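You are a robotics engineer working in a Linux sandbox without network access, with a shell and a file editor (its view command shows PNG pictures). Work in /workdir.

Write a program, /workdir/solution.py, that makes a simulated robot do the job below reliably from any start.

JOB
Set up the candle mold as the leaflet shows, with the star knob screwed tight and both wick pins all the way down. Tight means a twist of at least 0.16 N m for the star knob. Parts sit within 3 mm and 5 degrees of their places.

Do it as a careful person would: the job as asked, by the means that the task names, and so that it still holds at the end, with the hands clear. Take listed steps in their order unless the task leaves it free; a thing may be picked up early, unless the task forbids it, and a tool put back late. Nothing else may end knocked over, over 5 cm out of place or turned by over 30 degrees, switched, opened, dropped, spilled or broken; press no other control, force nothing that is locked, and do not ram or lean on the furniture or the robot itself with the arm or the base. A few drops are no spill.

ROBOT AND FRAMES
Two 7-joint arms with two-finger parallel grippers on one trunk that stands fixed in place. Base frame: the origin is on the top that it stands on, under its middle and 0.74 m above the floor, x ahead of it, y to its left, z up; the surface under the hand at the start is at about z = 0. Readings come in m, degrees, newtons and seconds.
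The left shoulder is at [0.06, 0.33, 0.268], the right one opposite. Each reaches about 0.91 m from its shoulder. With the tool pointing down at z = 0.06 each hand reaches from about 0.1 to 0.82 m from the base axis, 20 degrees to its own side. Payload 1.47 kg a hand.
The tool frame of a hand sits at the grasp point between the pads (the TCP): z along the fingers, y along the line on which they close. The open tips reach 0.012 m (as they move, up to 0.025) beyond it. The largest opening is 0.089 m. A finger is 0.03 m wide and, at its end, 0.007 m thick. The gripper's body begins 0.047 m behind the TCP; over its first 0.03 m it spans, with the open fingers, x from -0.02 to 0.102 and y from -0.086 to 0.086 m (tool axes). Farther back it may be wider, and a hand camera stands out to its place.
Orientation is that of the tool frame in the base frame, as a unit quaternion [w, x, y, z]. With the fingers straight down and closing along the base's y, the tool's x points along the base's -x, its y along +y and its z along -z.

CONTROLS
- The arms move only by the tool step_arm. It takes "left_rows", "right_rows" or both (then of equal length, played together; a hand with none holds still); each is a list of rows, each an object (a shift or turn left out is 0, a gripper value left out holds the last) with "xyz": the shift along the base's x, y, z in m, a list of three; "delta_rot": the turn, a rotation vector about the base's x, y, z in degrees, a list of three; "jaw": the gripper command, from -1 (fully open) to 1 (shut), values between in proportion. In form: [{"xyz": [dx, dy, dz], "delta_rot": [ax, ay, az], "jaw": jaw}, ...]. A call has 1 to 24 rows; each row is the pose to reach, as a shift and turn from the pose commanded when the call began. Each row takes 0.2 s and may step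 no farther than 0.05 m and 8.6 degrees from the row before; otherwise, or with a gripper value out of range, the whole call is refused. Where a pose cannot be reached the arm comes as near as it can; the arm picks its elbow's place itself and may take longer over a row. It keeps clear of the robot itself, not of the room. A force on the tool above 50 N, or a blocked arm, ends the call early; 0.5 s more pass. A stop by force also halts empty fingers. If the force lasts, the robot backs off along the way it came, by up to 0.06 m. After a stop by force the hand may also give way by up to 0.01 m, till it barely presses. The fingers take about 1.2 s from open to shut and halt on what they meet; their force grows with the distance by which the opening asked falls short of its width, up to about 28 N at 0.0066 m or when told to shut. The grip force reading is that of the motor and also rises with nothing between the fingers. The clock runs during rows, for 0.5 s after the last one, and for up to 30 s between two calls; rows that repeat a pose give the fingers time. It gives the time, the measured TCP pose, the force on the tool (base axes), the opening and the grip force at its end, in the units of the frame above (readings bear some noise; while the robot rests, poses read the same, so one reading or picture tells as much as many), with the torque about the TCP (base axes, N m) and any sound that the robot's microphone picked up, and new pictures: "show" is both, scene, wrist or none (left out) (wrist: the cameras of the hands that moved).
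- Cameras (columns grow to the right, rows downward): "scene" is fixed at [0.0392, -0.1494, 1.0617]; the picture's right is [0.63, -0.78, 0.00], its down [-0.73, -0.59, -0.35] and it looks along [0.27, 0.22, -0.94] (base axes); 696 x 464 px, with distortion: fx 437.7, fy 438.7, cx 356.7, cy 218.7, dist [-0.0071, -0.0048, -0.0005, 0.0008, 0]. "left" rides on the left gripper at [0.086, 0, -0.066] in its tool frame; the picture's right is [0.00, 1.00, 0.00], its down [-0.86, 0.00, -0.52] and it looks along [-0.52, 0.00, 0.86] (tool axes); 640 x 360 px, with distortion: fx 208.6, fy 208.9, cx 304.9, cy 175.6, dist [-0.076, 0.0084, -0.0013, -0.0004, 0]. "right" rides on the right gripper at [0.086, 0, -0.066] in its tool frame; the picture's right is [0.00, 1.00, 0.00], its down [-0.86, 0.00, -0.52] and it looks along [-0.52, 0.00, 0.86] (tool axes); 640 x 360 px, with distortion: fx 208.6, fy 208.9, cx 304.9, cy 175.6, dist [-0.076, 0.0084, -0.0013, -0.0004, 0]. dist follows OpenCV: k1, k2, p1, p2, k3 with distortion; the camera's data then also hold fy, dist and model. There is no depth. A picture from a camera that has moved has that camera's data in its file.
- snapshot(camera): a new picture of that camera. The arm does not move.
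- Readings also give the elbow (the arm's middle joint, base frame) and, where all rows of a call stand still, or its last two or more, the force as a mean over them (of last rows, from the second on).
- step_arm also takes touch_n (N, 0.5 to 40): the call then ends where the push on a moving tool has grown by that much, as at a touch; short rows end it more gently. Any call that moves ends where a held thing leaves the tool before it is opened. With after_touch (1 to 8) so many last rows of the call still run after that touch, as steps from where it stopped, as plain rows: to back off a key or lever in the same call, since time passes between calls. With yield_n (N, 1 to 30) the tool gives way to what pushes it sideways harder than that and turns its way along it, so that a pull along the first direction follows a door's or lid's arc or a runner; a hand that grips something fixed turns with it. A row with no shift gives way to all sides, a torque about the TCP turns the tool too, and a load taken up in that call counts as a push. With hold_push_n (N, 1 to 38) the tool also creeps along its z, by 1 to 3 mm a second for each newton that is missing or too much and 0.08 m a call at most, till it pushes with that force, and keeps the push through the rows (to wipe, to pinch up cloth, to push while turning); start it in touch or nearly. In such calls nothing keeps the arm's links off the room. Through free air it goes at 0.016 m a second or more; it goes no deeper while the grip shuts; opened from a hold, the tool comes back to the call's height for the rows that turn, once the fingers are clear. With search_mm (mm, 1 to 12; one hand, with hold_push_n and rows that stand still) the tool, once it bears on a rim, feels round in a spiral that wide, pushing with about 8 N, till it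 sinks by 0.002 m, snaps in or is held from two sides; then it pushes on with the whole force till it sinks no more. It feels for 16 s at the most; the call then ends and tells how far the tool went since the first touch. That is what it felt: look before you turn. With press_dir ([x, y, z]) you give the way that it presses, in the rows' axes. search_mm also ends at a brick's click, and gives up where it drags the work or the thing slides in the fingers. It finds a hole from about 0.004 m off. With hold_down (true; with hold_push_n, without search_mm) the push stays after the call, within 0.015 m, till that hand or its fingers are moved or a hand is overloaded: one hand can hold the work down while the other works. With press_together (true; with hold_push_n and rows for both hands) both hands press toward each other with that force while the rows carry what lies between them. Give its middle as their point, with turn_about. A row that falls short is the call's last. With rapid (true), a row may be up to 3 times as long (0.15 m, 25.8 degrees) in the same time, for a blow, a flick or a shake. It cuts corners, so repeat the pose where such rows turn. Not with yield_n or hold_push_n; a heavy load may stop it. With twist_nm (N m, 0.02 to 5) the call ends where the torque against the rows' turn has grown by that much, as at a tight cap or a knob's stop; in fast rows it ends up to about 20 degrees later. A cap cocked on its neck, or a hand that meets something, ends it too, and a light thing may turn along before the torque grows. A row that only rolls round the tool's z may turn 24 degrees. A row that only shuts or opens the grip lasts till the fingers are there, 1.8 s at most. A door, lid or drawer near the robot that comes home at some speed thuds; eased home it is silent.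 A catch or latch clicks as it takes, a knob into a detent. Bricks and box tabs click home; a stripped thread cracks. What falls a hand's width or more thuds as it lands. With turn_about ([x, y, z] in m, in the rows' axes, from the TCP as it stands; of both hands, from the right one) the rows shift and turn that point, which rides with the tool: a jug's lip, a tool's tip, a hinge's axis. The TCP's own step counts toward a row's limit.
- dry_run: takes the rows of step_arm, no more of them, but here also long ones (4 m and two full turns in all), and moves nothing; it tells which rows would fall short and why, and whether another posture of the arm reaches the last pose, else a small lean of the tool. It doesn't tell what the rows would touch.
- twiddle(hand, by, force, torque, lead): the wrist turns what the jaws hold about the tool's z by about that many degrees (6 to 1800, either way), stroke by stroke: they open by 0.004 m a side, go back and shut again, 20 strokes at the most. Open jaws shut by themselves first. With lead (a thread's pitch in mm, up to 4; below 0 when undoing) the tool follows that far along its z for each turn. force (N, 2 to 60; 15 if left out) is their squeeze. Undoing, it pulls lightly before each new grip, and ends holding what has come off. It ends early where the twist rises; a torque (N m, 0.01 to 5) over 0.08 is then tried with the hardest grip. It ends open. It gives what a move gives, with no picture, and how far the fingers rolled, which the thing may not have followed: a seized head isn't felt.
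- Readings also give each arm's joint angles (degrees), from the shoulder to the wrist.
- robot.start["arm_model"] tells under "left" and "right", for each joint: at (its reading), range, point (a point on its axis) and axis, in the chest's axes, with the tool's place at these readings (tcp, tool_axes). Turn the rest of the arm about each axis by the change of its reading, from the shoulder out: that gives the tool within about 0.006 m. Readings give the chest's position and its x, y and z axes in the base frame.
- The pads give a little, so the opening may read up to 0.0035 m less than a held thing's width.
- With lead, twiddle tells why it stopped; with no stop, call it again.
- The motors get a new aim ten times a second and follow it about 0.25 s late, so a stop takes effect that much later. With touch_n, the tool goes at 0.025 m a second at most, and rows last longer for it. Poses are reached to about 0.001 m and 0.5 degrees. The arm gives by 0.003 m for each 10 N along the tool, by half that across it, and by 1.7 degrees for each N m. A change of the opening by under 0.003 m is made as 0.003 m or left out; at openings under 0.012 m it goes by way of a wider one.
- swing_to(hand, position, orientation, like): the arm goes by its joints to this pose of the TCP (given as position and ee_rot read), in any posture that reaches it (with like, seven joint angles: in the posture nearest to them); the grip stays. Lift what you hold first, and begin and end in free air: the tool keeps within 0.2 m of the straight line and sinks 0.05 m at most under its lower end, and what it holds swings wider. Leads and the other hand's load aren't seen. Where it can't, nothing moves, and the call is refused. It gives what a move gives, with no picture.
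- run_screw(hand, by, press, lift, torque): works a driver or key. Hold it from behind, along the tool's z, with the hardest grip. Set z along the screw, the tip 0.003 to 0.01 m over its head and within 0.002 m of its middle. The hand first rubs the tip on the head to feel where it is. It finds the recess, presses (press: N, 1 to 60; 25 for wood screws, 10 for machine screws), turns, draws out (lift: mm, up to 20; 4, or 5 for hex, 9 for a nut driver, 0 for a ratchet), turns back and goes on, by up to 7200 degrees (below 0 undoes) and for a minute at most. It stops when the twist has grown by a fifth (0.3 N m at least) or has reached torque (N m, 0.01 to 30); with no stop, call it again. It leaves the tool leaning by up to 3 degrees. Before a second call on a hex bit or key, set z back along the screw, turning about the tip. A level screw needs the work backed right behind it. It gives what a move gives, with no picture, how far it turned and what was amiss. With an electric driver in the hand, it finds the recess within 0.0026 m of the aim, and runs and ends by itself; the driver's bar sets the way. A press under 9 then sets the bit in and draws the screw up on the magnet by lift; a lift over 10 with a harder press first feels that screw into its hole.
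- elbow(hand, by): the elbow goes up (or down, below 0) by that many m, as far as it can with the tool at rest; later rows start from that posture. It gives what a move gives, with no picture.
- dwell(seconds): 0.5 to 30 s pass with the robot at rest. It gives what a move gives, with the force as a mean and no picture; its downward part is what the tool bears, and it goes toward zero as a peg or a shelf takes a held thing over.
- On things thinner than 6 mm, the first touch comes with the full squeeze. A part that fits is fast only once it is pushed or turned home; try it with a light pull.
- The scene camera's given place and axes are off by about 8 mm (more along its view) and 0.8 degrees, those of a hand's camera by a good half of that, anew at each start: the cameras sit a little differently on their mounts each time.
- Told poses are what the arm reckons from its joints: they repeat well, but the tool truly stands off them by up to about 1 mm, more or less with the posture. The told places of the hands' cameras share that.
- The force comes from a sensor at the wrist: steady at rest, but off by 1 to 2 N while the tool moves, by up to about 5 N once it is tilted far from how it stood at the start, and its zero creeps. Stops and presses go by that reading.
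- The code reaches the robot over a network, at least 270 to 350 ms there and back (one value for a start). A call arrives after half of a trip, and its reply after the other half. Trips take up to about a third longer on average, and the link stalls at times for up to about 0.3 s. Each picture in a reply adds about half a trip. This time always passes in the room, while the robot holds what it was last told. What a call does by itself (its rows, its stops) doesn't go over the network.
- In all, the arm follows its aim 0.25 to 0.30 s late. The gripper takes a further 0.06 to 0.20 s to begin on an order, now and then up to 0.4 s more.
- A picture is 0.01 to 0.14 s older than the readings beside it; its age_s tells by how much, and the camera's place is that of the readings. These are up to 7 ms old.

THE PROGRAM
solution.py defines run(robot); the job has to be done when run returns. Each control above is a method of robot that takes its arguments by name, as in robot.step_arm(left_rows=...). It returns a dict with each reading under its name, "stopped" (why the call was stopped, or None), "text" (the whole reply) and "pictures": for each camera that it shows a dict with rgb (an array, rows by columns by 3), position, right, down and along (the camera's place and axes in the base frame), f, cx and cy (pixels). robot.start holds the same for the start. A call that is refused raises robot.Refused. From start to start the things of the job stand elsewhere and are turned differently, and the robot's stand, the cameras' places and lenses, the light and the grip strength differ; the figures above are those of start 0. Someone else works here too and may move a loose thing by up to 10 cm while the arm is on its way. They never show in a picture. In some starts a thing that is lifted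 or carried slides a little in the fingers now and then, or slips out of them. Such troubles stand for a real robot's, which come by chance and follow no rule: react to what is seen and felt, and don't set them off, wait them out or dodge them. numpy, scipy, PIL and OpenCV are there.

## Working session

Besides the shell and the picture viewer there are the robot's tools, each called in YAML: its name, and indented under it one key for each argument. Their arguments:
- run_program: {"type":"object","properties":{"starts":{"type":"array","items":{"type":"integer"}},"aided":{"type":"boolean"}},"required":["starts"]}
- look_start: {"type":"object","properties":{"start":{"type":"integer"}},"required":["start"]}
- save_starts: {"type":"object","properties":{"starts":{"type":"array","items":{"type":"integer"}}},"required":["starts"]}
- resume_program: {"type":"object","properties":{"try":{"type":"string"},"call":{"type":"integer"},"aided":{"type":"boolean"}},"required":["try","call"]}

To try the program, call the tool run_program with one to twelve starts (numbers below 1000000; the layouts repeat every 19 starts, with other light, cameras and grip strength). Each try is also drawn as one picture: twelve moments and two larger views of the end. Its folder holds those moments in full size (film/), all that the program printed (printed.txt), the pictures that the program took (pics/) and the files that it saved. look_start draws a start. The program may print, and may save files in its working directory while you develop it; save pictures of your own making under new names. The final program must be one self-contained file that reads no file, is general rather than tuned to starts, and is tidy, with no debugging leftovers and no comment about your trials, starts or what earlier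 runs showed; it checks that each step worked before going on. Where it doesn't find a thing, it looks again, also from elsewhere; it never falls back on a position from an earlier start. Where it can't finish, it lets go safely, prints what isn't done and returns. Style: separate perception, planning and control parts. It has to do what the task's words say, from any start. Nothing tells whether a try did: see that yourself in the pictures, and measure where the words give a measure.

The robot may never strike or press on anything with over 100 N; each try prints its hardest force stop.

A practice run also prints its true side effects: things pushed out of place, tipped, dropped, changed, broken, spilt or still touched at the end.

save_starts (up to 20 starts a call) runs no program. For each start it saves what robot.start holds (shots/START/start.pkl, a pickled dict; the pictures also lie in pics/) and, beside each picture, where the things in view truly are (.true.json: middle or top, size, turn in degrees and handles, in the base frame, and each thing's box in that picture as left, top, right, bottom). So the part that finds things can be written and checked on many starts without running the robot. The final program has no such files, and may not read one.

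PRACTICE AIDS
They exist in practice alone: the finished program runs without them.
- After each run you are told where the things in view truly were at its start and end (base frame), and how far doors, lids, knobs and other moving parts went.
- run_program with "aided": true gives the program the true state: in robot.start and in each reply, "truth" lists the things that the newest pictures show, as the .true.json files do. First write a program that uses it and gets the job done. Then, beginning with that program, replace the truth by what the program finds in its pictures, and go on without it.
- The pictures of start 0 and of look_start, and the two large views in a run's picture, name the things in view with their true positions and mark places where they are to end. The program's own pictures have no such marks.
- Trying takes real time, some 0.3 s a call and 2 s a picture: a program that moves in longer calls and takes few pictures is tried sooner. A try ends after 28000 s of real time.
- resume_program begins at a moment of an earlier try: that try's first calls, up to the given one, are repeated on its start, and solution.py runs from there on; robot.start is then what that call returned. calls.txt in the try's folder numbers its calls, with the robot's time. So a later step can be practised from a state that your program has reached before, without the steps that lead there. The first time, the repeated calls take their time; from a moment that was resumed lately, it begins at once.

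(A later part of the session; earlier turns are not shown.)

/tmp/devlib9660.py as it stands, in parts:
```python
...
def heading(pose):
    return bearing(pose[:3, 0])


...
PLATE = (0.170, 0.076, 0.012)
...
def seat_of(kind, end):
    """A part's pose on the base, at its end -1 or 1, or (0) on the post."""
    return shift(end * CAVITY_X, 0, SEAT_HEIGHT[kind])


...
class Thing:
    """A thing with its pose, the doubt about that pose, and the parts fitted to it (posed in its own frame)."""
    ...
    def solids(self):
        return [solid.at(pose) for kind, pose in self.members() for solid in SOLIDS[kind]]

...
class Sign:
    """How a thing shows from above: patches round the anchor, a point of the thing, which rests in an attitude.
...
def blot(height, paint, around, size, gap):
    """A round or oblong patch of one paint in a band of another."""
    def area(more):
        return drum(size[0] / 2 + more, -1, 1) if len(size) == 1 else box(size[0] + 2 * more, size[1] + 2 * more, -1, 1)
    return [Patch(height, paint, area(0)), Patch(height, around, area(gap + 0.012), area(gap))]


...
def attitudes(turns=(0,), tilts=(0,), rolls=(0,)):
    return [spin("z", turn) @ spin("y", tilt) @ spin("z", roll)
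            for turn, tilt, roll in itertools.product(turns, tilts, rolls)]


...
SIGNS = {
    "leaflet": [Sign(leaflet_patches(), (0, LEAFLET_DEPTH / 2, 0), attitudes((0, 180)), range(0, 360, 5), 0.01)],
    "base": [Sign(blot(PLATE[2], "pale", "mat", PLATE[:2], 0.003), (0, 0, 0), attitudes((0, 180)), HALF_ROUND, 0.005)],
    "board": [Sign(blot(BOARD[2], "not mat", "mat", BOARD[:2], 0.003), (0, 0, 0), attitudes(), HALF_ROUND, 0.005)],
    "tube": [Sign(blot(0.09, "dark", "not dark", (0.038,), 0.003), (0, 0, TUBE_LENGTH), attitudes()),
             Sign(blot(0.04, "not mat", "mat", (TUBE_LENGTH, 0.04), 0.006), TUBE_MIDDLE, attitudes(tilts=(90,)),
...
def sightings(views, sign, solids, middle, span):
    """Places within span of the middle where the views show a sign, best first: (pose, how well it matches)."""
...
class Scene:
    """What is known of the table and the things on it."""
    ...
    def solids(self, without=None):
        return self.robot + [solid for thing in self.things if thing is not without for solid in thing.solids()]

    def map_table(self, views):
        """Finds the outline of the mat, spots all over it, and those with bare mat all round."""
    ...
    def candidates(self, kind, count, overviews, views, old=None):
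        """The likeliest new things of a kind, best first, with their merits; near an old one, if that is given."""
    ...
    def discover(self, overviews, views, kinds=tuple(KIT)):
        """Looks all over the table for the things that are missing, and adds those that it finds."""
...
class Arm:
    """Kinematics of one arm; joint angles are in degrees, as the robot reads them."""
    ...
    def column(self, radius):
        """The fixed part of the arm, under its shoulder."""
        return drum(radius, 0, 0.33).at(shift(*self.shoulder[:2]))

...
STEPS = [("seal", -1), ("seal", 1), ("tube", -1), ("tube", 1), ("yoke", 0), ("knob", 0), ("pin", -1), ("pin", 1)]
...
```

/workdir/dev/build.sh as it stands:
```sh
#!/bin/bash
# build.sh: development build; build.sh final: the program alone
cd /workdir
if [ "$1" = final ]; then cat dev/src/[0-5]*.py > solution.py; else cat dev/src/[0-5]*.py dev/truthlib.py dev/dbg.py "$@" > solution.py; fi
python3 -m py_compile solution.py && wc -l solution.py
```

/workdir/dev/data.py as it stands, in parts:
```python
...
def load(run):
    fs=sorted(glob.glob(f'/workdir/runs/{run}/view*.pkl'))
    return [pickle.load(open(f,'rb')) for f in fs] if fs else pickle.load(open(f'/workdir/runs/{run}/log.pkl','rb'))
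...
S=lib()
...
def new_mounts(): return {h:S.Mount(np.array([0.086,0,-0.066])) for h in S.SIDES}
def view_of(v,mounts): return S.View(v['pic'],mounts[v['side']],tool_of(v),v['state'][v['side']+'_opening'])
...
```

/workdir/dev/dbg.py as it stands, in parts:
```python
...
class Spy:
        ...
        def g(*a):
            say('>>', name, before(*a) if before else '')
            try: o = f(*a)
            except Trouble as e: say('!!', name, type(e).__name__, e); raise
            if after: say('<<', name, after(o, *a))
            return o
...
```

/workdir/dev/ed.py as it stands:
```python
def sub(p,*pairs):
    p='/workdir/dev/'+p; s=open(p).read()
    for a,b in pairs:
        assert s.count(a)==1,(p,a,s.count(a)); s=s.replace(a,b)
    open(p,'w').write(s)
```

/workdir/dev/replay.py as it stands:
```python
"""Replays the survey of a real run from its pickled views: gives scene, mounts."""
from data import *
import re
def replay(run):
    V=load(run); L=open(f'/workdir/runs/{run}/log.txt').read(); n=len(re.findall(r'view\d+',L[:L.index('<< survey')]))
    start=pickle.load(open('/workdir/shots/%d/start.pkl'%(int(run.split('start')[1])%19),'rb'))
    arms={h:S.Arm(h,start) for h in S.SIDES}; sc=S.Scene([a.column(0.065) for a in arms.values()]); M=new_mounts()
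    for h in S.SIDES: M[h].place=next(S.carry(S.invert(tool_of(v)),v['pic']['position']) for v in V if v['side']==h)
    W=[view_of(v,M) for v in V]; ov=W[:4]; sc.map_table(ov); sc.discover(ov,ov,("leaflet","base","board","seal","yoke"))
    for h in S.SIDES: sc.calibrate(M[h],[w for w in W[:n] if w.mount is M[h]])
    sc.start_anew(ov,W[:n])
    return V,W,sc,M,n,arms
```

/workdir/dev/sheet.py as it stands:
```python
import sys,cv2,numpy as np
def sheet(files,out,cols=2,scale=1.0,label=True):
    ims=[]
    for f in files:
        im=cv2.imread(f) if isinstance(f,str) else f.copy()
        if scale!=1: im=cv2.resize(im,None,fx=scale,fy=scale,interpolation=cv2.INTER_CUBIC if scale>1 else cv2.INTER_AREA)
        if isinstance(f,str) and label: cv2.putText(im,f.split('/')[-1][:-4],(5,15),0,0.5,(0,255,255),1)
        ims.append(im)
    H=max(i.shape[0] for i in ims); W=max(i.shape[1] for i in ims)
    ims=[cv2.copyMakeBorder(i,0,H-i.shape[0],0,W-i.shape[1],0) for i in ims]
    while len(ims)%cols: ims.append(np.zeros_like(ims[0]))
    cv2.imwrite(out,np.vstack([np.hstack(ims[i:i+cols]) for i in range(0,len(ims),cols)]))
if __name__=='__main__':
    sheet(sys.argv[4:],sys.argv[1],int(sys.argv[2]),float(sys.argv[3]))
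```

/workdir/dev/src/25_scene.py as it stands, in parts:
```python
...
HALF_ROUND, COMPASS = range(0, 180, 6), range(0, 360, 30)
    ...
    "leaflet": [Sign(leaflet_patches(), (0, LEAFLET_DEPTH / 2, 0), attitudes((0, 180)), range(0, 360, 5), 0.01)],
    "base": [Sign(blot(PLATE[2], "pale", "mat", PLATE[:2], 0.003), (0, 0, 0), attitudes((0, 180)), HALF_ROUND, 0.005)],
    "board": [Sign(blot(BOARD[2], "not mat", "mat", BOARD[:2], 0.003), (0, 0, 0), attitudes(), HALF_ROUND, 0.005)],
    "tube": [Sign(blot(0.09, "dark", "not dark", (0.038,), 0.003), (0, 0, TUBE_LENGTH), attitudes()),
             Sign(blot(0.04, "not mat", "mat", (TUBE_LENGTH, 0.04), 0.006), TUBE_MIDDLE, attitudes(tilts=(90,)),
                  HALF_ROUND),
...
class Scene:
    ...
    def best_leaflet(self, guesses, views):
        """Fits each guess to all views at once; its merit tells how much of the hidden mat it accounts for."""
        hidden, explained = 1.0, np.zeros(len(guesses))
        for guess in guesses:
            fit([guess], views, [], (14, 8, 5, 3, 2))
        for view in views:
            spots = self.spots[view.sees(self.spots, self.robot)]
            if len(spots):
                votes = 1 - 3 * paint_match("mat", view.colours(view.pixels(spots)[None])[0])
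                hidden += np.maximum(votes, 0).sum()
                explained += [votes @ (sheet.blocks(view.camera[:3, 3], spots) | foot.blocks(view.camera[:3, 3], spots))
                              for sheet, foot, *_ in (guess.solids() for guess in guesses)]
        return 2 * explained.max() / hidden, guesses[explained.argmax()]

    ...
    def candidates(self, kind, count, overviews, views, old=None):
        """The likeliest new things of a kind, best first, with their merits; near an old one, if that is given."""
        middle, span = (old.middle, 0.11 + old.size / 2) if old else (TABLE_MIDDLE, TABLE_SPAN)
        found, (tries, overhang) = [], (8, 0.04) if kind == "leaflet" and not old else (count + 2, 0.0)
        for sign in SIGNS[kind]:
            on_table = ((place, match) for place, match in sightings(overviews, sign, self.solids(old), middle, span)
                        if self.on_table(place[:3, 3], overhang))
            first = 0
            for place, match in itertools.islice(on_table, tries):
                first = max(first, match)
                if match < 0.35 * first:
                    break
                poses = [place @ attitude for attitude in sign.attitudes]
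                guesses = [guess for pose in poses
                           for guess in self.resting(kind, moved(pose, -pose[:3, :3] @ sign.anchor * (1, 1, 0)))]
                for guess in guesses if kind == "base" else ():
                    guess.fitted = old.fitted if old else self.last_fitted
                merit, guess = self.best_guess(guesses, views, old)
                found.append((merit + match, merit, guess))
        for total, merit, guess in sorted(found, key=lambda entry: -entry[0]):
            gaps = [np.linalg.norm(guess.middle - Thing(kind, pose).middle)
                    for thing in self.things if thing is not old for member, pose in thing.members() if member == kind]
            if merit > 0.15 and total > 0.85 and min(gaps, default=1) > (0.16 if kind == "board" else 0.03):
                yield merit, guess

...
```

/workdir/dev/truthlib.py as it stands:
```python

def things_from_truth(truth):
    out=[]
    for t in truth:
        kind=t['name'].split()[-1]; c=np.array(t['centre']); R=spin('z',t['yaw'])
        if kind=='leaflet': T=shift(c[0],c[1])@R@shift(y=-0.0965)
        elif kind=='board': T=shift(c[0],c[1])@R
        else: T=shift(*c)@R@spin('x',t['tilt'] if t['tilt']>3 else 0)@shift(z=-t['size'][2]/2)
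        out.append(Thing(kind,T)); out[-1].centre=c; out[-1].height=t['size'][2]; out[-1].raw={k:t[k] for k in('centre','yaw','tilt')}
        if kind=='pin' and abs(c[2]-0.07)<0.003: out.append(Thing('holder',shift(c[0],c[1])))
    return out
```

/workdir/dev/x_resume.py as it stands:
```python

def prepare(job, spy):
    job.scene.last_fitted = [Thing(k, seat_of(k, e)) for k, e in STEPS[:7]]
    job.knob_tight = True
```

View /tmp/a.png

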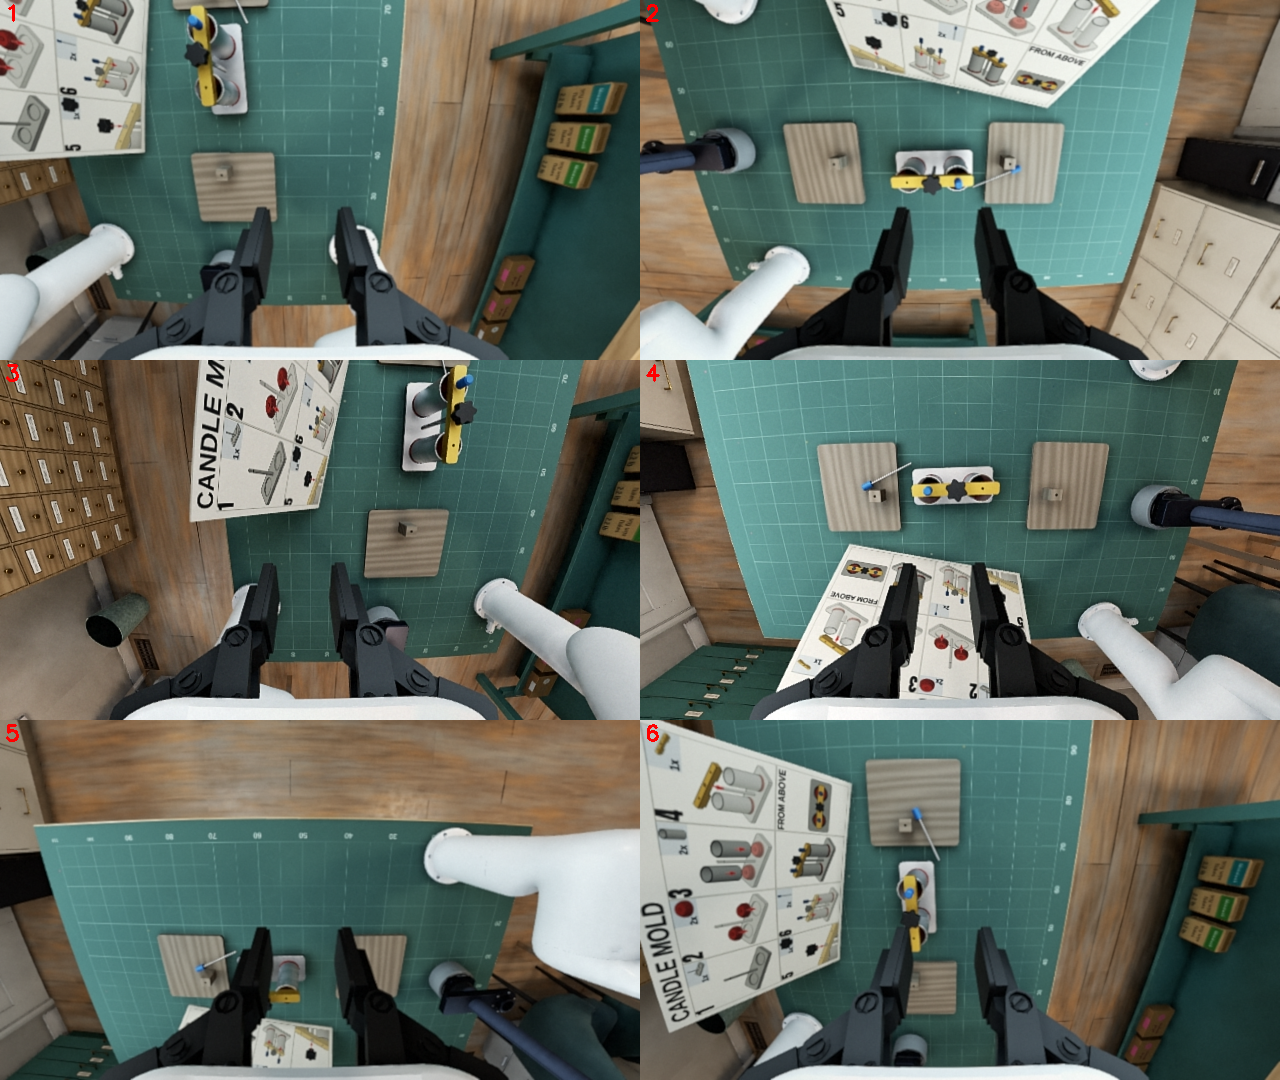

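```bash
cd /workdir/dev; export OMP_NUM_THREADS=1; cat s12.py | head -30; cat > b1.py <<'E'
from data import *
import itertools
V=load('022_start60'); M=new_mounts(); views=[view_of(v,M) for v in V[:4]]
st=pickle.load(open('/workdir/shots/3/start.pkl','rb')); arms=[S.Arm(h,st) for h in S.SIDES]
sc=S.Scene([a.column(0.065) for a in arms]); sc.last_fitted=[S.Thing(k,S.seat_of(k,e)) for k,e in S.STEPS[:7]]
sc.map_table(views); sc.discover(views,views,('leaflet',)); print([(t.kind,t.middle) for t in sc.things])
for name,sign in dict(old=S.SIGNS['base'][0],new=S.Sign(S.blot(S.PLATE[2],'not mat','mat',S.PLATE[:2],0.003),(0,0,0),S.attitudes((0,180)),S.HALF_ROUND,0.005)).items():
  for vs in (views,views[1:2],views[3:]):
    print(name,[(p[:2,3].round(3).tolist(),round(S.heading(p)),round(m,2)) for p,m in itertools.islice(S.sightings(vs,sign,sc.solids(),S.TABLE_MIDDLE,S.TABLE_SPAN),5)])
print([(m,g.middle) for m,g in sc.candidates('base',1,views,views)])
E
python3 b1.py; grep -l "base is not\|things at the base" ../runs/0[12]*/printed.txt; grep -h "are not as they were" ../runs/0[12]*/printed.txt | sort | uniq -c
```

```text
from replay import *
import time,p7
for run in sys.argv[1:] or sorted(r.split('/')[-1] for r in glob.glob('/workdir/runs/01[27]*')):
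    if run=='017_start44': continue
    t0=time.time(); V,W,sc,M,n,arms=replay(run); tr=p7.truth_of(V[:n]); T=[t for t in S.things_from_truth(tr) if t.kind=='leaflet'][0]
    print(run,'L%.1f'%(sc.of_kind('leaflet')[0].gap_to(T.pose)*1000),p7.report(sc,tr,[k for k in S.KIT if k!='leaflet']),'%.0fs'%(time.time()-t0),flush=True)
[('leaflet', array([0.5372, 0.2262, 0.1323]))]
old [([0.68, -0.095], 0, 0.62), ([0.68, 0.015], 0, 0.6), ([0.725, -0.05], 90, 0.52), ([0.73, 0.015], 0, 0.42), ([0.73, -0.1], 90, 0.41)]
old [([0.675, -0.095], 0, 0.65), ([0.675, 0.015], 0, 0.64), ([0.72, -0.03], 90, 0.53), ([0.725, -0.08], 90, 0.46), ([0.63, -0.03], 90, 0.43)]
old [([0.685, -0.095], 0, 0.67), ([0.68, 0.015], 0, 0.6), ([0.73, -0.05], 90, 0.52), ([0.485, -0.045], 0, 0.42), ([0.73, 0.015], 0, 0.41)]
new [([0.68, 0.015], 0, 0.68), ([0.48, -0.045], 0, 0.66), ([0.23, -0.095], 0, 0.64), ([0.68, -0.095], 0, 0.64), ([0.23, 0.02], 0, 0.64)]
new [([0.675, 0.015], 0, 0.7), ([0.225, 0.015], 0, 0.67), ([0.225, -0.095], 0, 0.66), ([0.675, -0.095], 0, 0.65), ([0.475, -0.05], 0, 0.63)]
new [([0.485, -0.045], 0, 0.92), ([0.68, 0.015], 0, 0.7), ([0.23, 0.01], 0, 0.69), ([0.23, -0.1], 0, 0.69), ([0.68, -0.095], 0, 0.68)]
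[]
      2 At the knob: things at the knob are not as they were.
     17 At the seal: things at the seal are not as they were.
      1 At the seal: things near the bare mat are not as they were.
      5 At the tube: things at the tube are not as they were.
      7 At the yoke: things at the yoke are not as they were.
```

```bash
cd /workdir/dev; export OMP_NUM_THREADS=1; python3 - <<'E'
from ed import sub
sub('src/25_scene.py',
('''    "base": [Sign(blot(PLATE[2], "pale", "mat", PLATE[:2], 0.003), (0, 0, 0), attitudes((0, 180)), HALF_ROUND, 0.005)],
''','''    "base": [Sign(blot(PLATE[2], "pale", "mat", PLATE[:2], 0.003), (0, 0, 0), attitudes((0, 180)), HALF_ROUND, 0.005)],
    "base with parts": [Sign(blot(PLATE[2], "not mat", "mat", PLATE[:2], 0.003), (0, 0, 0), attitudes((0, 180)),
                             HALF_ROUND, 0.005)],
'''),
('''        found, (tries, overhang) = [], (8, 0.04) if kind == "leaflet" and not old else (count + 2, 0.0)
        for sign in SIGNS[kind]:
''','''        fitted = old.fitted if old else self.last_fitted if kind == "base" else []
        found, (tries, overhang) = [], (8, 0.04) if kind == "leaflet" and not old or fitted else (count + 2, 0.0)
        for sign in SIGNS["base with parts" if fitted else kind]:
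'''),
('''                for guess in guesses if kind == "base" else ():
                    guess.fitted = old.fitted if old else self.last_fitted
''','''                for guess in guesses:
                    guess.fitted = list(fitted)
'''))
E
python3 b1.py | tail -1; grep -n "\.fitted" src/*.py
```

```text
[(np.float64(0.7046457121837669), array([ 0.4822, -0.0448,  0.0679])), (np.float64(0.2532854253184225), array([ 0.2232, -0.0921,  0.068 ]))]
src/10_parts.py:147:        return [(self.kind, self.pose)] + [(part.kind, self.pose @ part.pose) for part in self.fitted]
src/25_scene.py:229:        fitted = old.fitted if old else self.last_fitted if kind == "base" else []
src/25_scene.py:243:                    guess.fitted = list(fitted)
src/25_scene.py:284:        guess = Thing(thing.kind, thing.pose, thing.doubt + DRIFT, thing.fitted)
src/25_scene.py:292:        known = Thing(thing.kind, thing.pose, thing.doubt + 9 * DRIFT, thing.fitted)
src/25_scene.py:326:            self.last_fitted = thing.fitted
src/25_scene.py:351:        rest = Thing("base", mold.pose, fitted=[other for other in mold.fitted if other is not part])
src/25_scene.py:362:        yoke = next(part for part in mold.fitted if part.kind == "yoke")
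src/25_scene.py:378:        mold.fitted.append(fitted)
src/25_scene.py:388:        mold.fitted.remove(fitted)
src/50_job.py:274:        fitted = [part for mold in self.scene.of_kind("base") for part in mold.fitted] or self.scene.last_fitted
```

```bash
cd /workdir/dev; ./build.sh dev/x_resume.py
```

```text
2228 solution.py
```

resume_program:
  try: "021_start60"
  call: 212

```text
start 60: the program ran to its end; ended at 1077 s after 242 calls; force stops 0; side effects: none; picture: runs/023_start60/film.png
truly, at the start (base frame, m): mold base middle [0.48, -0.043, 0.062], turned 2.0 degrees; mold seal middle [0.267, -0.095, 0.018], turned 0.0 degrees; mold tube middle [0.18, -0.035, 0.052], turned 0.0 degrees; wick pin middle [0.269, -0.027, 0.07], turned 0.0 degrees; mold seal middle [0.662, -0.084, 0.018], turned 120.0 degrees; mold tube middle [0.811, -0.157, 0.024], turned -129.0 degrees; wick pin middle [0.64, -0.028, 0.07], turned 0.0 degrees; mold yoke middle [0.225, 0.032, 0.018], turned 0.0 degrees; star knob middle [0.702, 0.044, 0.021], turned -121.0 degrees; candle mold leaflet middle [0.539, 0.223, 0.133], turned -11.0 degrees; star knob board middle [0.684, -0.039, 0.025], turned 0.0 degrees; yoke board middle [0.225, -0.04, 0.025], turned 0.0 degrees
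truly, at the end (base frame, m): mold base middle [0.48, -0.043, 0.062], turned 2.0 degrees; mold seal middle [0.435, -0.045, 0.019], turned 56.0 degrees; mold tube middle [0.525, -0.041, 0.062], turned 8.0 degrees; wick pin middle [0.526, -0.042, 0.08], turned 58.0 degrees; mold seal middle [0.526, -0.042, 0.019], turned -147.0 degrees; mold tube middle [0.435, -0.045, 0.062], turned 54.0 degrees; wick pin middle [0.436, -0.045, 0.08], turned 93.0 degrees; mold yoke middle [0.48, -0.044, 0.108], turned 2.0 degrees; star knob middle [0.48, -0.043, 0.128], turned 163.0 degrees
e force on the tool changed by as much as was asked; the commanded pose now lies on the row's line, as far along as the tool got.
At the pin: the right hand did not arrive: stopped in row 4 (right hand): the force on the tool changed by as much as was asked; the commanded pose now lies on the row's line, as far along as the tool got.
At the pin: the left hand did not arrive: stopped in row 3 (left hand): the force on the tool changed by as much as was asked; the commanded pose now lies on the row's line, as far along as the tool got.
At the pin: the left hand did not arrive: stopped in row 4 (left hand): the force on the tool changed by as much as was asked; the commanded pose now lies on the row's line, as far along as the tool got.
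At the pin: the right hand did not arrive: stopped in row 3 (right hand): the force on the tool changed by as much as was asked; the commanded pose now lies on the row's line, as far along as the tool got.
At the pin: the left hand did not arrive: stopped in row 4 (left hand): the force on the tool changed by as much as was asked; the commanded pose now lies on the row's line, as far along as the tool got.
At the pin: the left hand did not arrive: stopped in row 3 (left hand): the force on the tool changed by as much as was asked; the commanded pose now lies on the row's line, as far along as the tool got.
At the pin: the right hand did not arrive: stopped in row 4 (right hand): the force on the tool changed by as much as was asked; the commanded pose now lies on the row's line, as far along as the tool got.
At the pin: the left hand did not arrive: stopped in row 4 (left hand): the force on the tool changed by as much as was asked; the commanded pose now lies on the row's line, as far along as the tool got.
At the pin: the right hand did not arrive: stopped in row 4 (right hand): the force on the tool changed by as much as was asked; the commanded pose now lies on the row's line, as far along as the tool got.
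At the pin: the fingers did not close on the pin as planned.
At the pin: the right hand did not arrive: stopped in row 4 (right hand): the force on the tool changed by as much as was asked; the commanded pose now lies on the row's line, as far along as the tool got.
At the pin: the pin slipped out.
At the pin: the pin slipped out.
The mold is set up.
pi:r90* pi:l90* pi:r75* pi:l-90* pi:l-75* pi:r105* pi:l75* pi:l105* pi:r-90* pi:l-105* pi:r-105* pi:r-75* pi:l-60 pi:r-30 pi:r-45 pi:r-75* pi:r-75* pi:r-75* pi:r-60 cpu 147
```

```bash
cd /workdir/dev; grep -n "<< survey" ../runs/023_start60/log.txt | cut -c1-600; awk '/>> take/{p=1} p' ../runs/023_start60/log.txt | grep -v "swing\|view\|>> look_at\|>> fetch" | cut -c1-190 | head -150
```

```text
31:<< survey [('leaflet', [520.0, 131.0, 1.0], 0), ('base', [480.0, -43.0, 0.0], 0), ('board', [225.0, -39.0, 0.0], 0), ('board', [684.0, -38.0, -0.0], 0), ('pin', [567.0, -91.0, 13.0], 88)]
>> take ('pi:r90*', 5.2)
   c30 t607 step_ r 1x jaw=0.28  -> [501.0, -64.7, 200.3] F[-0.2, -0.7, 0.5] Tz-0.01 op32.4/0 
<< look_at ('pin', None, 0.63)
   c33 t612 step_ r 3x xyz=[0.0, 0.0, -94.5]  -> [660.4, -45.7, 79.8] F[-0.2, -0.5, -0.1] Tz0.0 op32.4/0 
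<< look_at ('pin', None, 0.6)
   c35 t615 step_ r 6x xyz=[2.9, -0.8, -39.7] delta_rot=[0.49, -1.28, -0.15] {'touch_n': 5} -> [660.5, -47.0, 74.4] F[-0.3, -0.5, 1.3] Tz-0.01 op32.4/0 stopped in row 3 (right hand): the for
!! take Trouble the right hand did not arrive: stopped in row 3 (right hand): the force on the tool changed by as much as was asked; the commanded pose now lies on the row's line, as far alo
   c36 t617 step_ r 4x xyz=[-0.3, 1.3, 100.6] delta_rot=[-0.41, 1.17, 0.1]  -> [660.1, -46.4, 174.3] F[0.0, -0.7, -0.2] Tz0.0 op32.4/0 
<< fetch 28
>> take ('pi:l90*', 5.3)
<< look_at ('pin', None, 0.62)
   c42 t636 step_ l 3x xyz=[0.0, -0.0, -94.3]  -> [660.6, -48.4, 82.0] F[0.0, 0.0, 0.3] Tz0.02 op31.5/0 
<< look_at ('pin', None, 0.56)
   c44 t639 step_ l 6x xyz=[2.1, 0.6, -39.9] delta_rot=[0.2, -0.39, 0.4] {'touch_n': 5} -> [660.9, -48.7, 75.1] F[-0.6, 0.1, 0.4] Tz0.02 op31.5/0 stopped in row 4 (left hand): the force on t
!! take Trouble the left hand did not arrive: stopped in row 4 (left hand): the force on the tool changed by as much as was asked; the commanded pose now lies on the row's line, as far along
   c45 t641 step_ l 4x xyz=[-0.2, 1.1, 99.9] delta_rot=[-0.07, 0.2, -0.15]  -> [660.3, -47.0, 173.2] F[-0.2, -0.1, 0.3] Tz0.02 op31.5/0 
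<< fetch 35
>> take ('pi:r75*', 5.6)
<< look_at ('pin', None, 0.64)
   c51 t659 step_ r 3x xyz=[36.2, 17.0, -93.6]  -> [666.3, -45.3, 81.4] F[-0.3, -0.6, -0.4] Tz-0.01 op32.4/0 
<< look_at ('pin', None, 0.61)
   c53 t662 step_ r 6x xyz=[-6.0, -3.3, -40.0] delta_rot=[0.11, -0.23, -0.92] {'touch_n': 5} -> [665.4, -45.7, 72.5] F[-0.1, -0.5, 0.1] Tz-0.02 op32.4/0 stopped in row 4 (right hand): the fo
!! take Trouble the right hand did not arrive: stopped in row 4 (right hand): the force on the tool changed by as much as was asked; the commanded pose now lies on the row's line, as far alo
   c54 t665 step_ r 4x xyz=[-35.3, -15.2, 102.5] delta_rot=[-0.29, 0.16, 0.79]  -> [630.6, -59.2, 173.8] F[0.0, -0.5, -0.1] Tz0.0 op32.4/0 
<< fetch 40
>> take ('pi:l-90*', 5.8)
<< look_at ('pin', None, 0.53)
   c60 t683 step_ l 3x xyz=[0.0, -0.0, -95.0]  -> [660.1, -45.8, 80.3] F[0.0, -0.2, 0.6] Tz0.03 op31.5/0 
<< look_at ('pin', None, 0.53)
   c62 t685 step_ l 6x xyz=[3.1, -1.0, -39.7] delta_rot=[0.01, -0.47, 0.01] {'touch_n': 5} -> [659.2, -46.7, 75.9] F[-0.3, 0.4, 0.8] Tz0.03 op31.5/0 stopped in row 3 (left hand): the force o
!! take Trouble the left hand did not arrive: stopped in row 3 (left hand): the force on the tool changed by as much as was asked; the commanded pose now lies on the row's line, as far along
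   c63 t687 step_ l 4x xyz=[0.3, 0.7, 99.1] delta_rot=[-0.03, 0.24, -0.04]  -> [659.6, -46.1, 175.6] F[0.0, -0.1, 0.3] Tz0.02 op31.5/0 
<< fetch 46
>> take ('pi:l-75*', 6.3)
   c64 t693 step_ l 1x jaw=0.51  -> [659.7, -46.2, 174.5] F[-0.2, 0.1, 0.1] Tz0.02 op21.6/0 
<< look_at ('pin', None, 0.52)
   c67 t697 step_ l 3x xyz=[33.0, -22.6, -96.7]  -> [636.9, -57.2, 79.5] F[-0.7, 0.2, 0.0] Tz0.04 op21.6/0 
<< look_at ('pin', None, 0.61)
   c69 t701 step_ l 6x xyz=[-6.1, -5.6, -39.4] delta_rot=[0.05, -0.08, -0.77] {'touch_n': 5} -> [634.7, -59.9, 66.2] F[-0.5, -0.3, 0.6] Tz0.04 op21.6/0 stopped in row 4 (left hand): the forc
!! take Trouble the left hand did not arrive: stopped in row 4 (left hand): the force on the tool changed by as much as was asked; the commanded pose now lies on the row's line, as far along
   c70 t702 step_ l 4x xyz=[-31.1, 25.6, 108.8] delta_rot=[-0.01, -0.1, 0.73]  -> [602.9, -33.6, 174.5] F[-0.2, 0.0, -0.4] Tz0.02 op21.6/0 
<< fetch 51
>> take ('pi:r105*', 6.6)
<< look_at ('pin', None, 0.65)
   c76 t719 step_ r 3x xyz=[0.0, 0.0, -95.5]  -> [650.3, -49.7, 79.2] F[-0.5, -0.8, 0.2] Tz0.02 op32.4/0 
<< look_at ('pin', None, 0.59)
   c78 t722 step_ r 6x xyz=[14.4, 4.0, -37.3] delta_rot=[0.23, 0.07, 0.05] {'touch_n': 5} -> [655.0, -46.9, 78.2] F[-1.2, -1.2, 1.5] Tz0.04 op32.4/0 stopped in row 3 (right hand): the force 
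!! take Trouble the right hand did not arrive: stopped in row 3 (right hand): the force on the tool changed by as much as was asked; the commanded pose now lies on the row's line, as far alo
   c79 t724 step_ r 4x xyz=[-4.6, -2.4, 96.8] delta_rot=[-0.29, 0.03, -0.18]  -> [650.4, -49.6, 174.6] F[-0.4, -0.8, -0.1] Tz0.02 op32.4/0 
<< fetch 57
>> take ('pi:l75*', 6.4)
   c80 t729 step_ l 1x jaw=0.28  -> [200.1, 600.1, 400.7] F[-0.3, 0.3, 0.4] Tz0.03 op31.5/0 
<< look_at ('pin', None, 0.66)
   c86 t741 step_ l 3x xyz=[33.9, -21.3, -94.0]  -> [665.1, -41.3, 82.2] F[-0.3, 0.0, 0.0] Tz0.02 op31.5/0 
<< look_at ('pin', None, 0.61)
   c88 t744 step_ l 6x xyz=[-0.5, -5.8, -39.1] delta_rot=[-0.13, 0.02, -0.07] {'touch_n': 5} -> [668.6, -42.9, 75.0] F[-0.2, 0.4, 1.2] Tz0.02 op31.5/0 stopped in row 4 (left hand): the force
!! take Trouble the left hand did not arrive: stopped in row 4 (left hand): the force on the tool changed by as much as was asked; the commanded pose now lies on the row's line, as far along
   c89 t746 step_ l 4x xyz=[-37.8, 22.6, 100.0] delta_rot=[-0.1, 0.1, 0.26]  -> [630.1, -19.3, 173.6] F[-0.2, 0.3, -0.4] Tz0.02 op31.5/0 
<< fetch 62
>> take ('pi:l105*', 6.7)
<< look_at ('pin', None, 0.65)
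   c92 t754 step_ l 3x xyz=[0.0, -0.0, -95.1]  -> [655.5, -47.0, 80.0] F[0.1, 0.3, 0.4] Tz0.01 op31.5/0 
<< look_at ('pin', None, 0.53)
   c94 t757 step_ l 6x xyz=[13.5, 2.4, -37.1] delta_rot=[0.18, 0.06, -0.9] {'touch_n': 5} -> [656.1, -47.3, 79.4] F[0.1, 0.1, 0.5] Tz0.02 op31.5/0 stopped in row 3 (left hand): the force on 
!! take Trouble the left hand did not arrive: stopped in row 3 (left hand): the force on the tool changed by as much as was asked; the commanded pose now lies on the row's line, as far along
   c95 t759 step_ l 4x xyz=[-1.0, 0.1, 95.6] delta_rot=[-0.43, -0.02, 0.92]  -> [653.6, -46.4, 174.1] F[-0.1, 0.3, -0.1] Tz0.01 op31.5/0 
<< fetch 67
>> take ('pi:r-90*', 6.7)
<< look_at ('pin', None, 0.55)
   c101 t775 step_ r 3x xyz=[0.0, 0.0, -94.5]  -> [667.1, -55.7, 80.9] F[-0.1, -0.6, -0.2] Tz0.01 op32.4/0 
<< look_at ('pin', None, 0.47)
   c103 t778 step_ r 6x xyz=[2.8, 4.8, -39.8] delta_rot=[0.17, 0.02, 0.27] {'touch_n': 5} -> [668.7, -55.4, 71.5] F[0.1, -0.4, 0.4] Tz0.0 op32.4/0 stopped in row 4 (right hand): the force on
!! take Trouble the right hand did not arrive: stopped in row 4 (right hand): the force on the tool changed by as much as was asked; the commanded pose now lies on the row's line, as far alo
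   c104 t780 step_ r 4x xyz=[-2.0, -0.2, 103.5] delta_rot=[0.02, -0.08, -0.12]  -> [665.8, -55.9, 174.5] F[-0.1, -0.7, 0.1] Tz-0.01 op32.4/0 
<< fetch 73
>> take ('pi:l-105*', 7.1)
<< look_at ('pin', None, 0.51)
   c110 t800 step_ l 3x xyz=[0.0, -0.0, -95.1]  -> [661.4, -59.0, 80.7] F[-0.2, -0.2, -0.2] Tz0.04 op31.5/0 
<< look_at ('pin', None, 0.5)
   c112 t803 step_ l 7x xyz=[10.7, 8.8, -37.3] delta_rot=[-0.0, -0.16, 0.11] {'touch_n': 5} -> [663.0, -58.1, 74.0] F[-0.2, -0.1, 0.5] Tz0.03 op31.5/0 stopped in row 4 (left hand): the force
!! take Trouble the left hand did not arrive: stopped in row 4 (left hand): the force on the tool changed by as much as was asked; the commanded pose now lies on the row's line, as far along
   c113 t805 step_ l 4x xyz=[-2.1, -0.8, 101.0] delta_rot=[0.07, 0.06, -0.19]  -> [659.8, -58.8, 173.9] F[-0.3, 0.1, -0.6] Tz0.02 op31.5/0 
<< fetch 80
>> take ('pi:r-105*', 7.4)
<< look_at ('pin', None, 0.52)
   c119 t824 step_ r 3x xyz=[0.0, -0.0, -94.9]  -> [660.0, -58.8, 80.3] F[-0.1, -0.5, 0.4] Tz0.01 op32.4/0 
<< look_at ('pin', None, 0.46)
   c121 t827 step_ r 7x xyz=[10.3, 8.9, -37.9] delta_rot=[0.27, 0.12, -2.02] {'touch_n': 5} -> [661.7, -56.8, 72.7] F[0.0, -0.6, 0.7] Tz0.02 op32.4/0 stopped in row 4 (right hand): the force
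!! take Trouble the right hand did not arrive: stopped in row 4 (right hand): the force on the tool changed by as much as was asked; the commanded pose now lies on the row's line, as far alo
   c122 t830 step_ r 4x xyz=[-1.7, -1.6, 102.3] delta_rot=[-0.35, 0.16, 1.76]  -> [659.9, -57.5, 173.7] F[-0.1, -0.7, 0.4] Tz0.01 op32.4/0 
<< fetch 85
>> take ('pi:r-75*', 7.3)
   c123 t835 step_ r 1x jaw=0.51  -> [660.0, -57.5, 174.1] F[0.1, -0.7, 0.4] Tz0.02 op22.3/0 
<< look_at ('pin', None, 0.62)
   c126 t839 step_ r 3x xyz=[36.3, 16.8, -96.9]  -> [643.4, -62.9, 77.5] F[-0.2, -0.4, 0.3] Tz-0.02 op22.3/0 
<< look_at ('pin', None, 0.5)
   c128 t843 step_ r 6x xyz=[-4.9, 2.9, -39.5] delta_rot=[-0.06, -0.06, -0.08] {'touch_n': 5} -> [638.5, -60.6, 38.1] F[0.0, -0.2, 0.6] Tz-0.01 op22.3/0 
   c129 t845 step_ r 1x jaw=1.0  -> [638.6, -60.7, 38.3] F[0.1, -0.3, 0.7] Tz-0.02 op3.9/25 
   c130 t847 step_ r 5x xyz=[0.0, 0.0, 139.1] delta_rot=[0.06, 0.06, 0.08]  -> [638.2, -60.9, 176.4] F[-0.2, -0.4, -0.2] Tz-0.02 op3.9/26 
>> check_hold 
<< check_hold (None, [0.41, 0.41, 0.42, 0.36])
>> deliver 
>> set_down 
>> check_hold 
<< check_hold (None, [0.37, 0.37, 0.36, 0.39])
   c134 t853 step_ r 4x xyz=[-0.2, -0.1, -137.2] delta_rot=[-0.01, 0.01, -0.15]  -> [399.7, -142.8, 39.6] F[-0.3, -0.2, 0.2] Tz0.0 op3.9/26 
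   c135 t856 step_ r 12x xyz=[0.0, 0.0, -12.0] {'touch_n': 3} -> [399.5, -142.4, 30.4] F[0.0, -0.2, 0.7] Tz-0.01 op3.9/26 stopped in row 12 (right hand): the force on the tool changed by as 
   c136 t858 step_ r 1x jaw=0.51  -> [399.5, -142.4, 30.3] F[0.0, -0.3, 0.3] Tz-0.01 op22.1/0 
   c137 t859 step_ r 2x xyz=[-4.4, 5.2, 39.4]  -> [394.8, -137.2, 69.4] F[0.0, -0.2, 0.5] Tz-0.02 op22.1/0 
   c139 t861 step_ r 3x xyz=[-0.1, -0.4, 105.3] delta_rot=[-0.07, -0.09, 0.16]  -> [395.0, -138.3, 175.4] F[0.2, -0.6, 0.6] Tz0.0 op22.1/0 
<< fetch 98
>> take ('pi:l-60', 12.1)
<< look_at ('pin', None, 0.61)
   c144 t882 step_ l 3x xyz=[-0.0, -0.0, -103.4]  -> [359.2, -109.8, 70.8] F[-0.1, 0.0, 0.3] Tz0.03 op31.5/0 
<< look_at ('pin', None, 0.51)
   c146 t886 step_ l 6x xyz=[15.3, -7.9, -35.1] delta_rot=[1.16, 0.44, 1.05] {'touch_n': 5} -> [373.0, -118.1, 36.2] F[-0.3, -0.3, 0.3] Tz0.05 op31.5/0 
   c147 t888 step_ l 1x jaw=1.0  -> [373.3, -120.1, 40.7] F[-0.7, -0.5, 5.5] Tz0.02 op0.0/22 
   c148 t890 step_ l 1x jaw=0.28  -> [373.1, -120.0, 40.9] F[-0.2, 0.1, 0.0] Tz0.02 op32.0/0 
!! take Trouble the fingers did not close on the pin as planned
   c149 t892 step_ l 4x xyz=[-15.0, 10.0, 134.1] delta_rot=[-0.95, -0.18, -0.81]  -> [357.6, -107.6, 170.4] F[-0.5, -0.2, 0.1] Tz0.04 op32.0/0 
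<< fetch 109
>> take ('pi:r-30', 10.5)
   c150 t902 step_ r 1x jaw=0.28  -> [199.8, -599.9, 399.7] F[-0.1, -0.3, 0.2] Tz-0.01 op32.0/0 
<< look_at ('pin', None, 0.58)
   c156 t919 step_ r 3x xyz=[0.0, 0.0, -118.4]  -> [343.3, -85.3, 56.5] F[-1.0, 0.0, 0.7] Tz0.1 op32.0/0 
<< look_at ('pin', None, 0.61)
   c158 t922 step_ r 7x xyz=[21.8, -20.7, -24.8] delta_rot=[-1.01, -0.47, -0.75] {'touch_n': 5} -> [348.2, -88.6, 48.6] F[-0.8, -0.5, 1.2] Tz0.12 op32.0/0 stopped in row 4 (right hand): the 
!! take Trouble the right hand did not arrive: stopped in row 4 (right hand): the force on the tool changed by as much as was asked; the commanded pose now lies on the row's line, as far alo
   c159 t923 step_ r 5x xyz=[-4.3, 3.8, 126.4] delta_rot=[0.82, 0.42, 0.51]  -> [343.8, -84.4, 174.9] F[-0.7, -0.5, 0.9] Tz0.11 op32.0/0 
<< fetch 119
>> take ('pi:r-45', 12.1)
<< look_at ('pin', None, 0.56)
   c163 t939 step_ r 3x xyz=[0.0, -0.0, -110.3]  -> [348.8, -93.7, 65.4] F[-0.9, -0.7, 1.0] Tz0.11 op32.0/0 
<< look_at ('pin', None, 0.59)
   c165 t943 step_ r 6x xyz=[21.0, -17.2, -30.8] delta_rot=[-0.59, -0.26, -0.17] {'touch_n': 5} -> [368.9, -111.0, 34.0] F[-1.0, -0.7, 1.2] Tz0.12 op32.0/0 
   c166 t944 step_ r 1x jaw=1.0  -> [369.7, -111.6, 34.2] F[-1.0, -0.8, 0.9] Tz0.13 op14.0/27 
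   c167 t946 step_ r 5x xyz=[0.0, 0.0, 146.6] delta_rot=[0.59, 0.26, 0.17]  -> [368.8, -111.3, 164.2] F[-0.9, -0.6, 0.8] Tz0.09 op0.0/22 stopped in row 5 (right hand): the held thing left th
   c168 t947 step_ r 1x xyz=[0.5, -0.1, 16.3] delta_rot=[-0.06, -0.11, -0.18]  -> [368.7, -111.3, 180.6] F[-0.9, -0.3, 0.8] Tz0.09 op0.0/23 
>> check_hold 
!! check_hold Moved the pin slipped out
!! take Moved the pin slipped out
   c170 t950 step_ r 1x jaw=0.28  -> [368.7, -111.3, 180.3] F[-1.0, -0.2, 0.8] Tz0.08 op32.0/0 
>> search 
<< fetch 125
>> take ('pi:r-75*', 5.9)
   c172 t956 step_ r 1x jaw=0.51  -> [368.7, -111.3, 180.4] F[-0.9, -0.1, 0.9] Tz0.07 op22.1/0 
<< look_at ('pin', None, 0.62)
   c175 t961 step_ r 3x xyz=[0.0, -0.0, -105.6]  -> [404.2, -132.8, 69.7] F[-0.3, -0.3, 0.7] Tz0.01 op22.1/0 
<< look_at ('pin', None, 0.58)
   c177 t964 step_ r 6x xyz=[5.9, -7.9, -39.4] delta_rot=[2.04, 1.82, -0.58] {'touch_n': 5} -> [410.1, -140.7, 30.7] F[-0.1, -0.7, 0.4] Tz0.01 op22.1/0 
```

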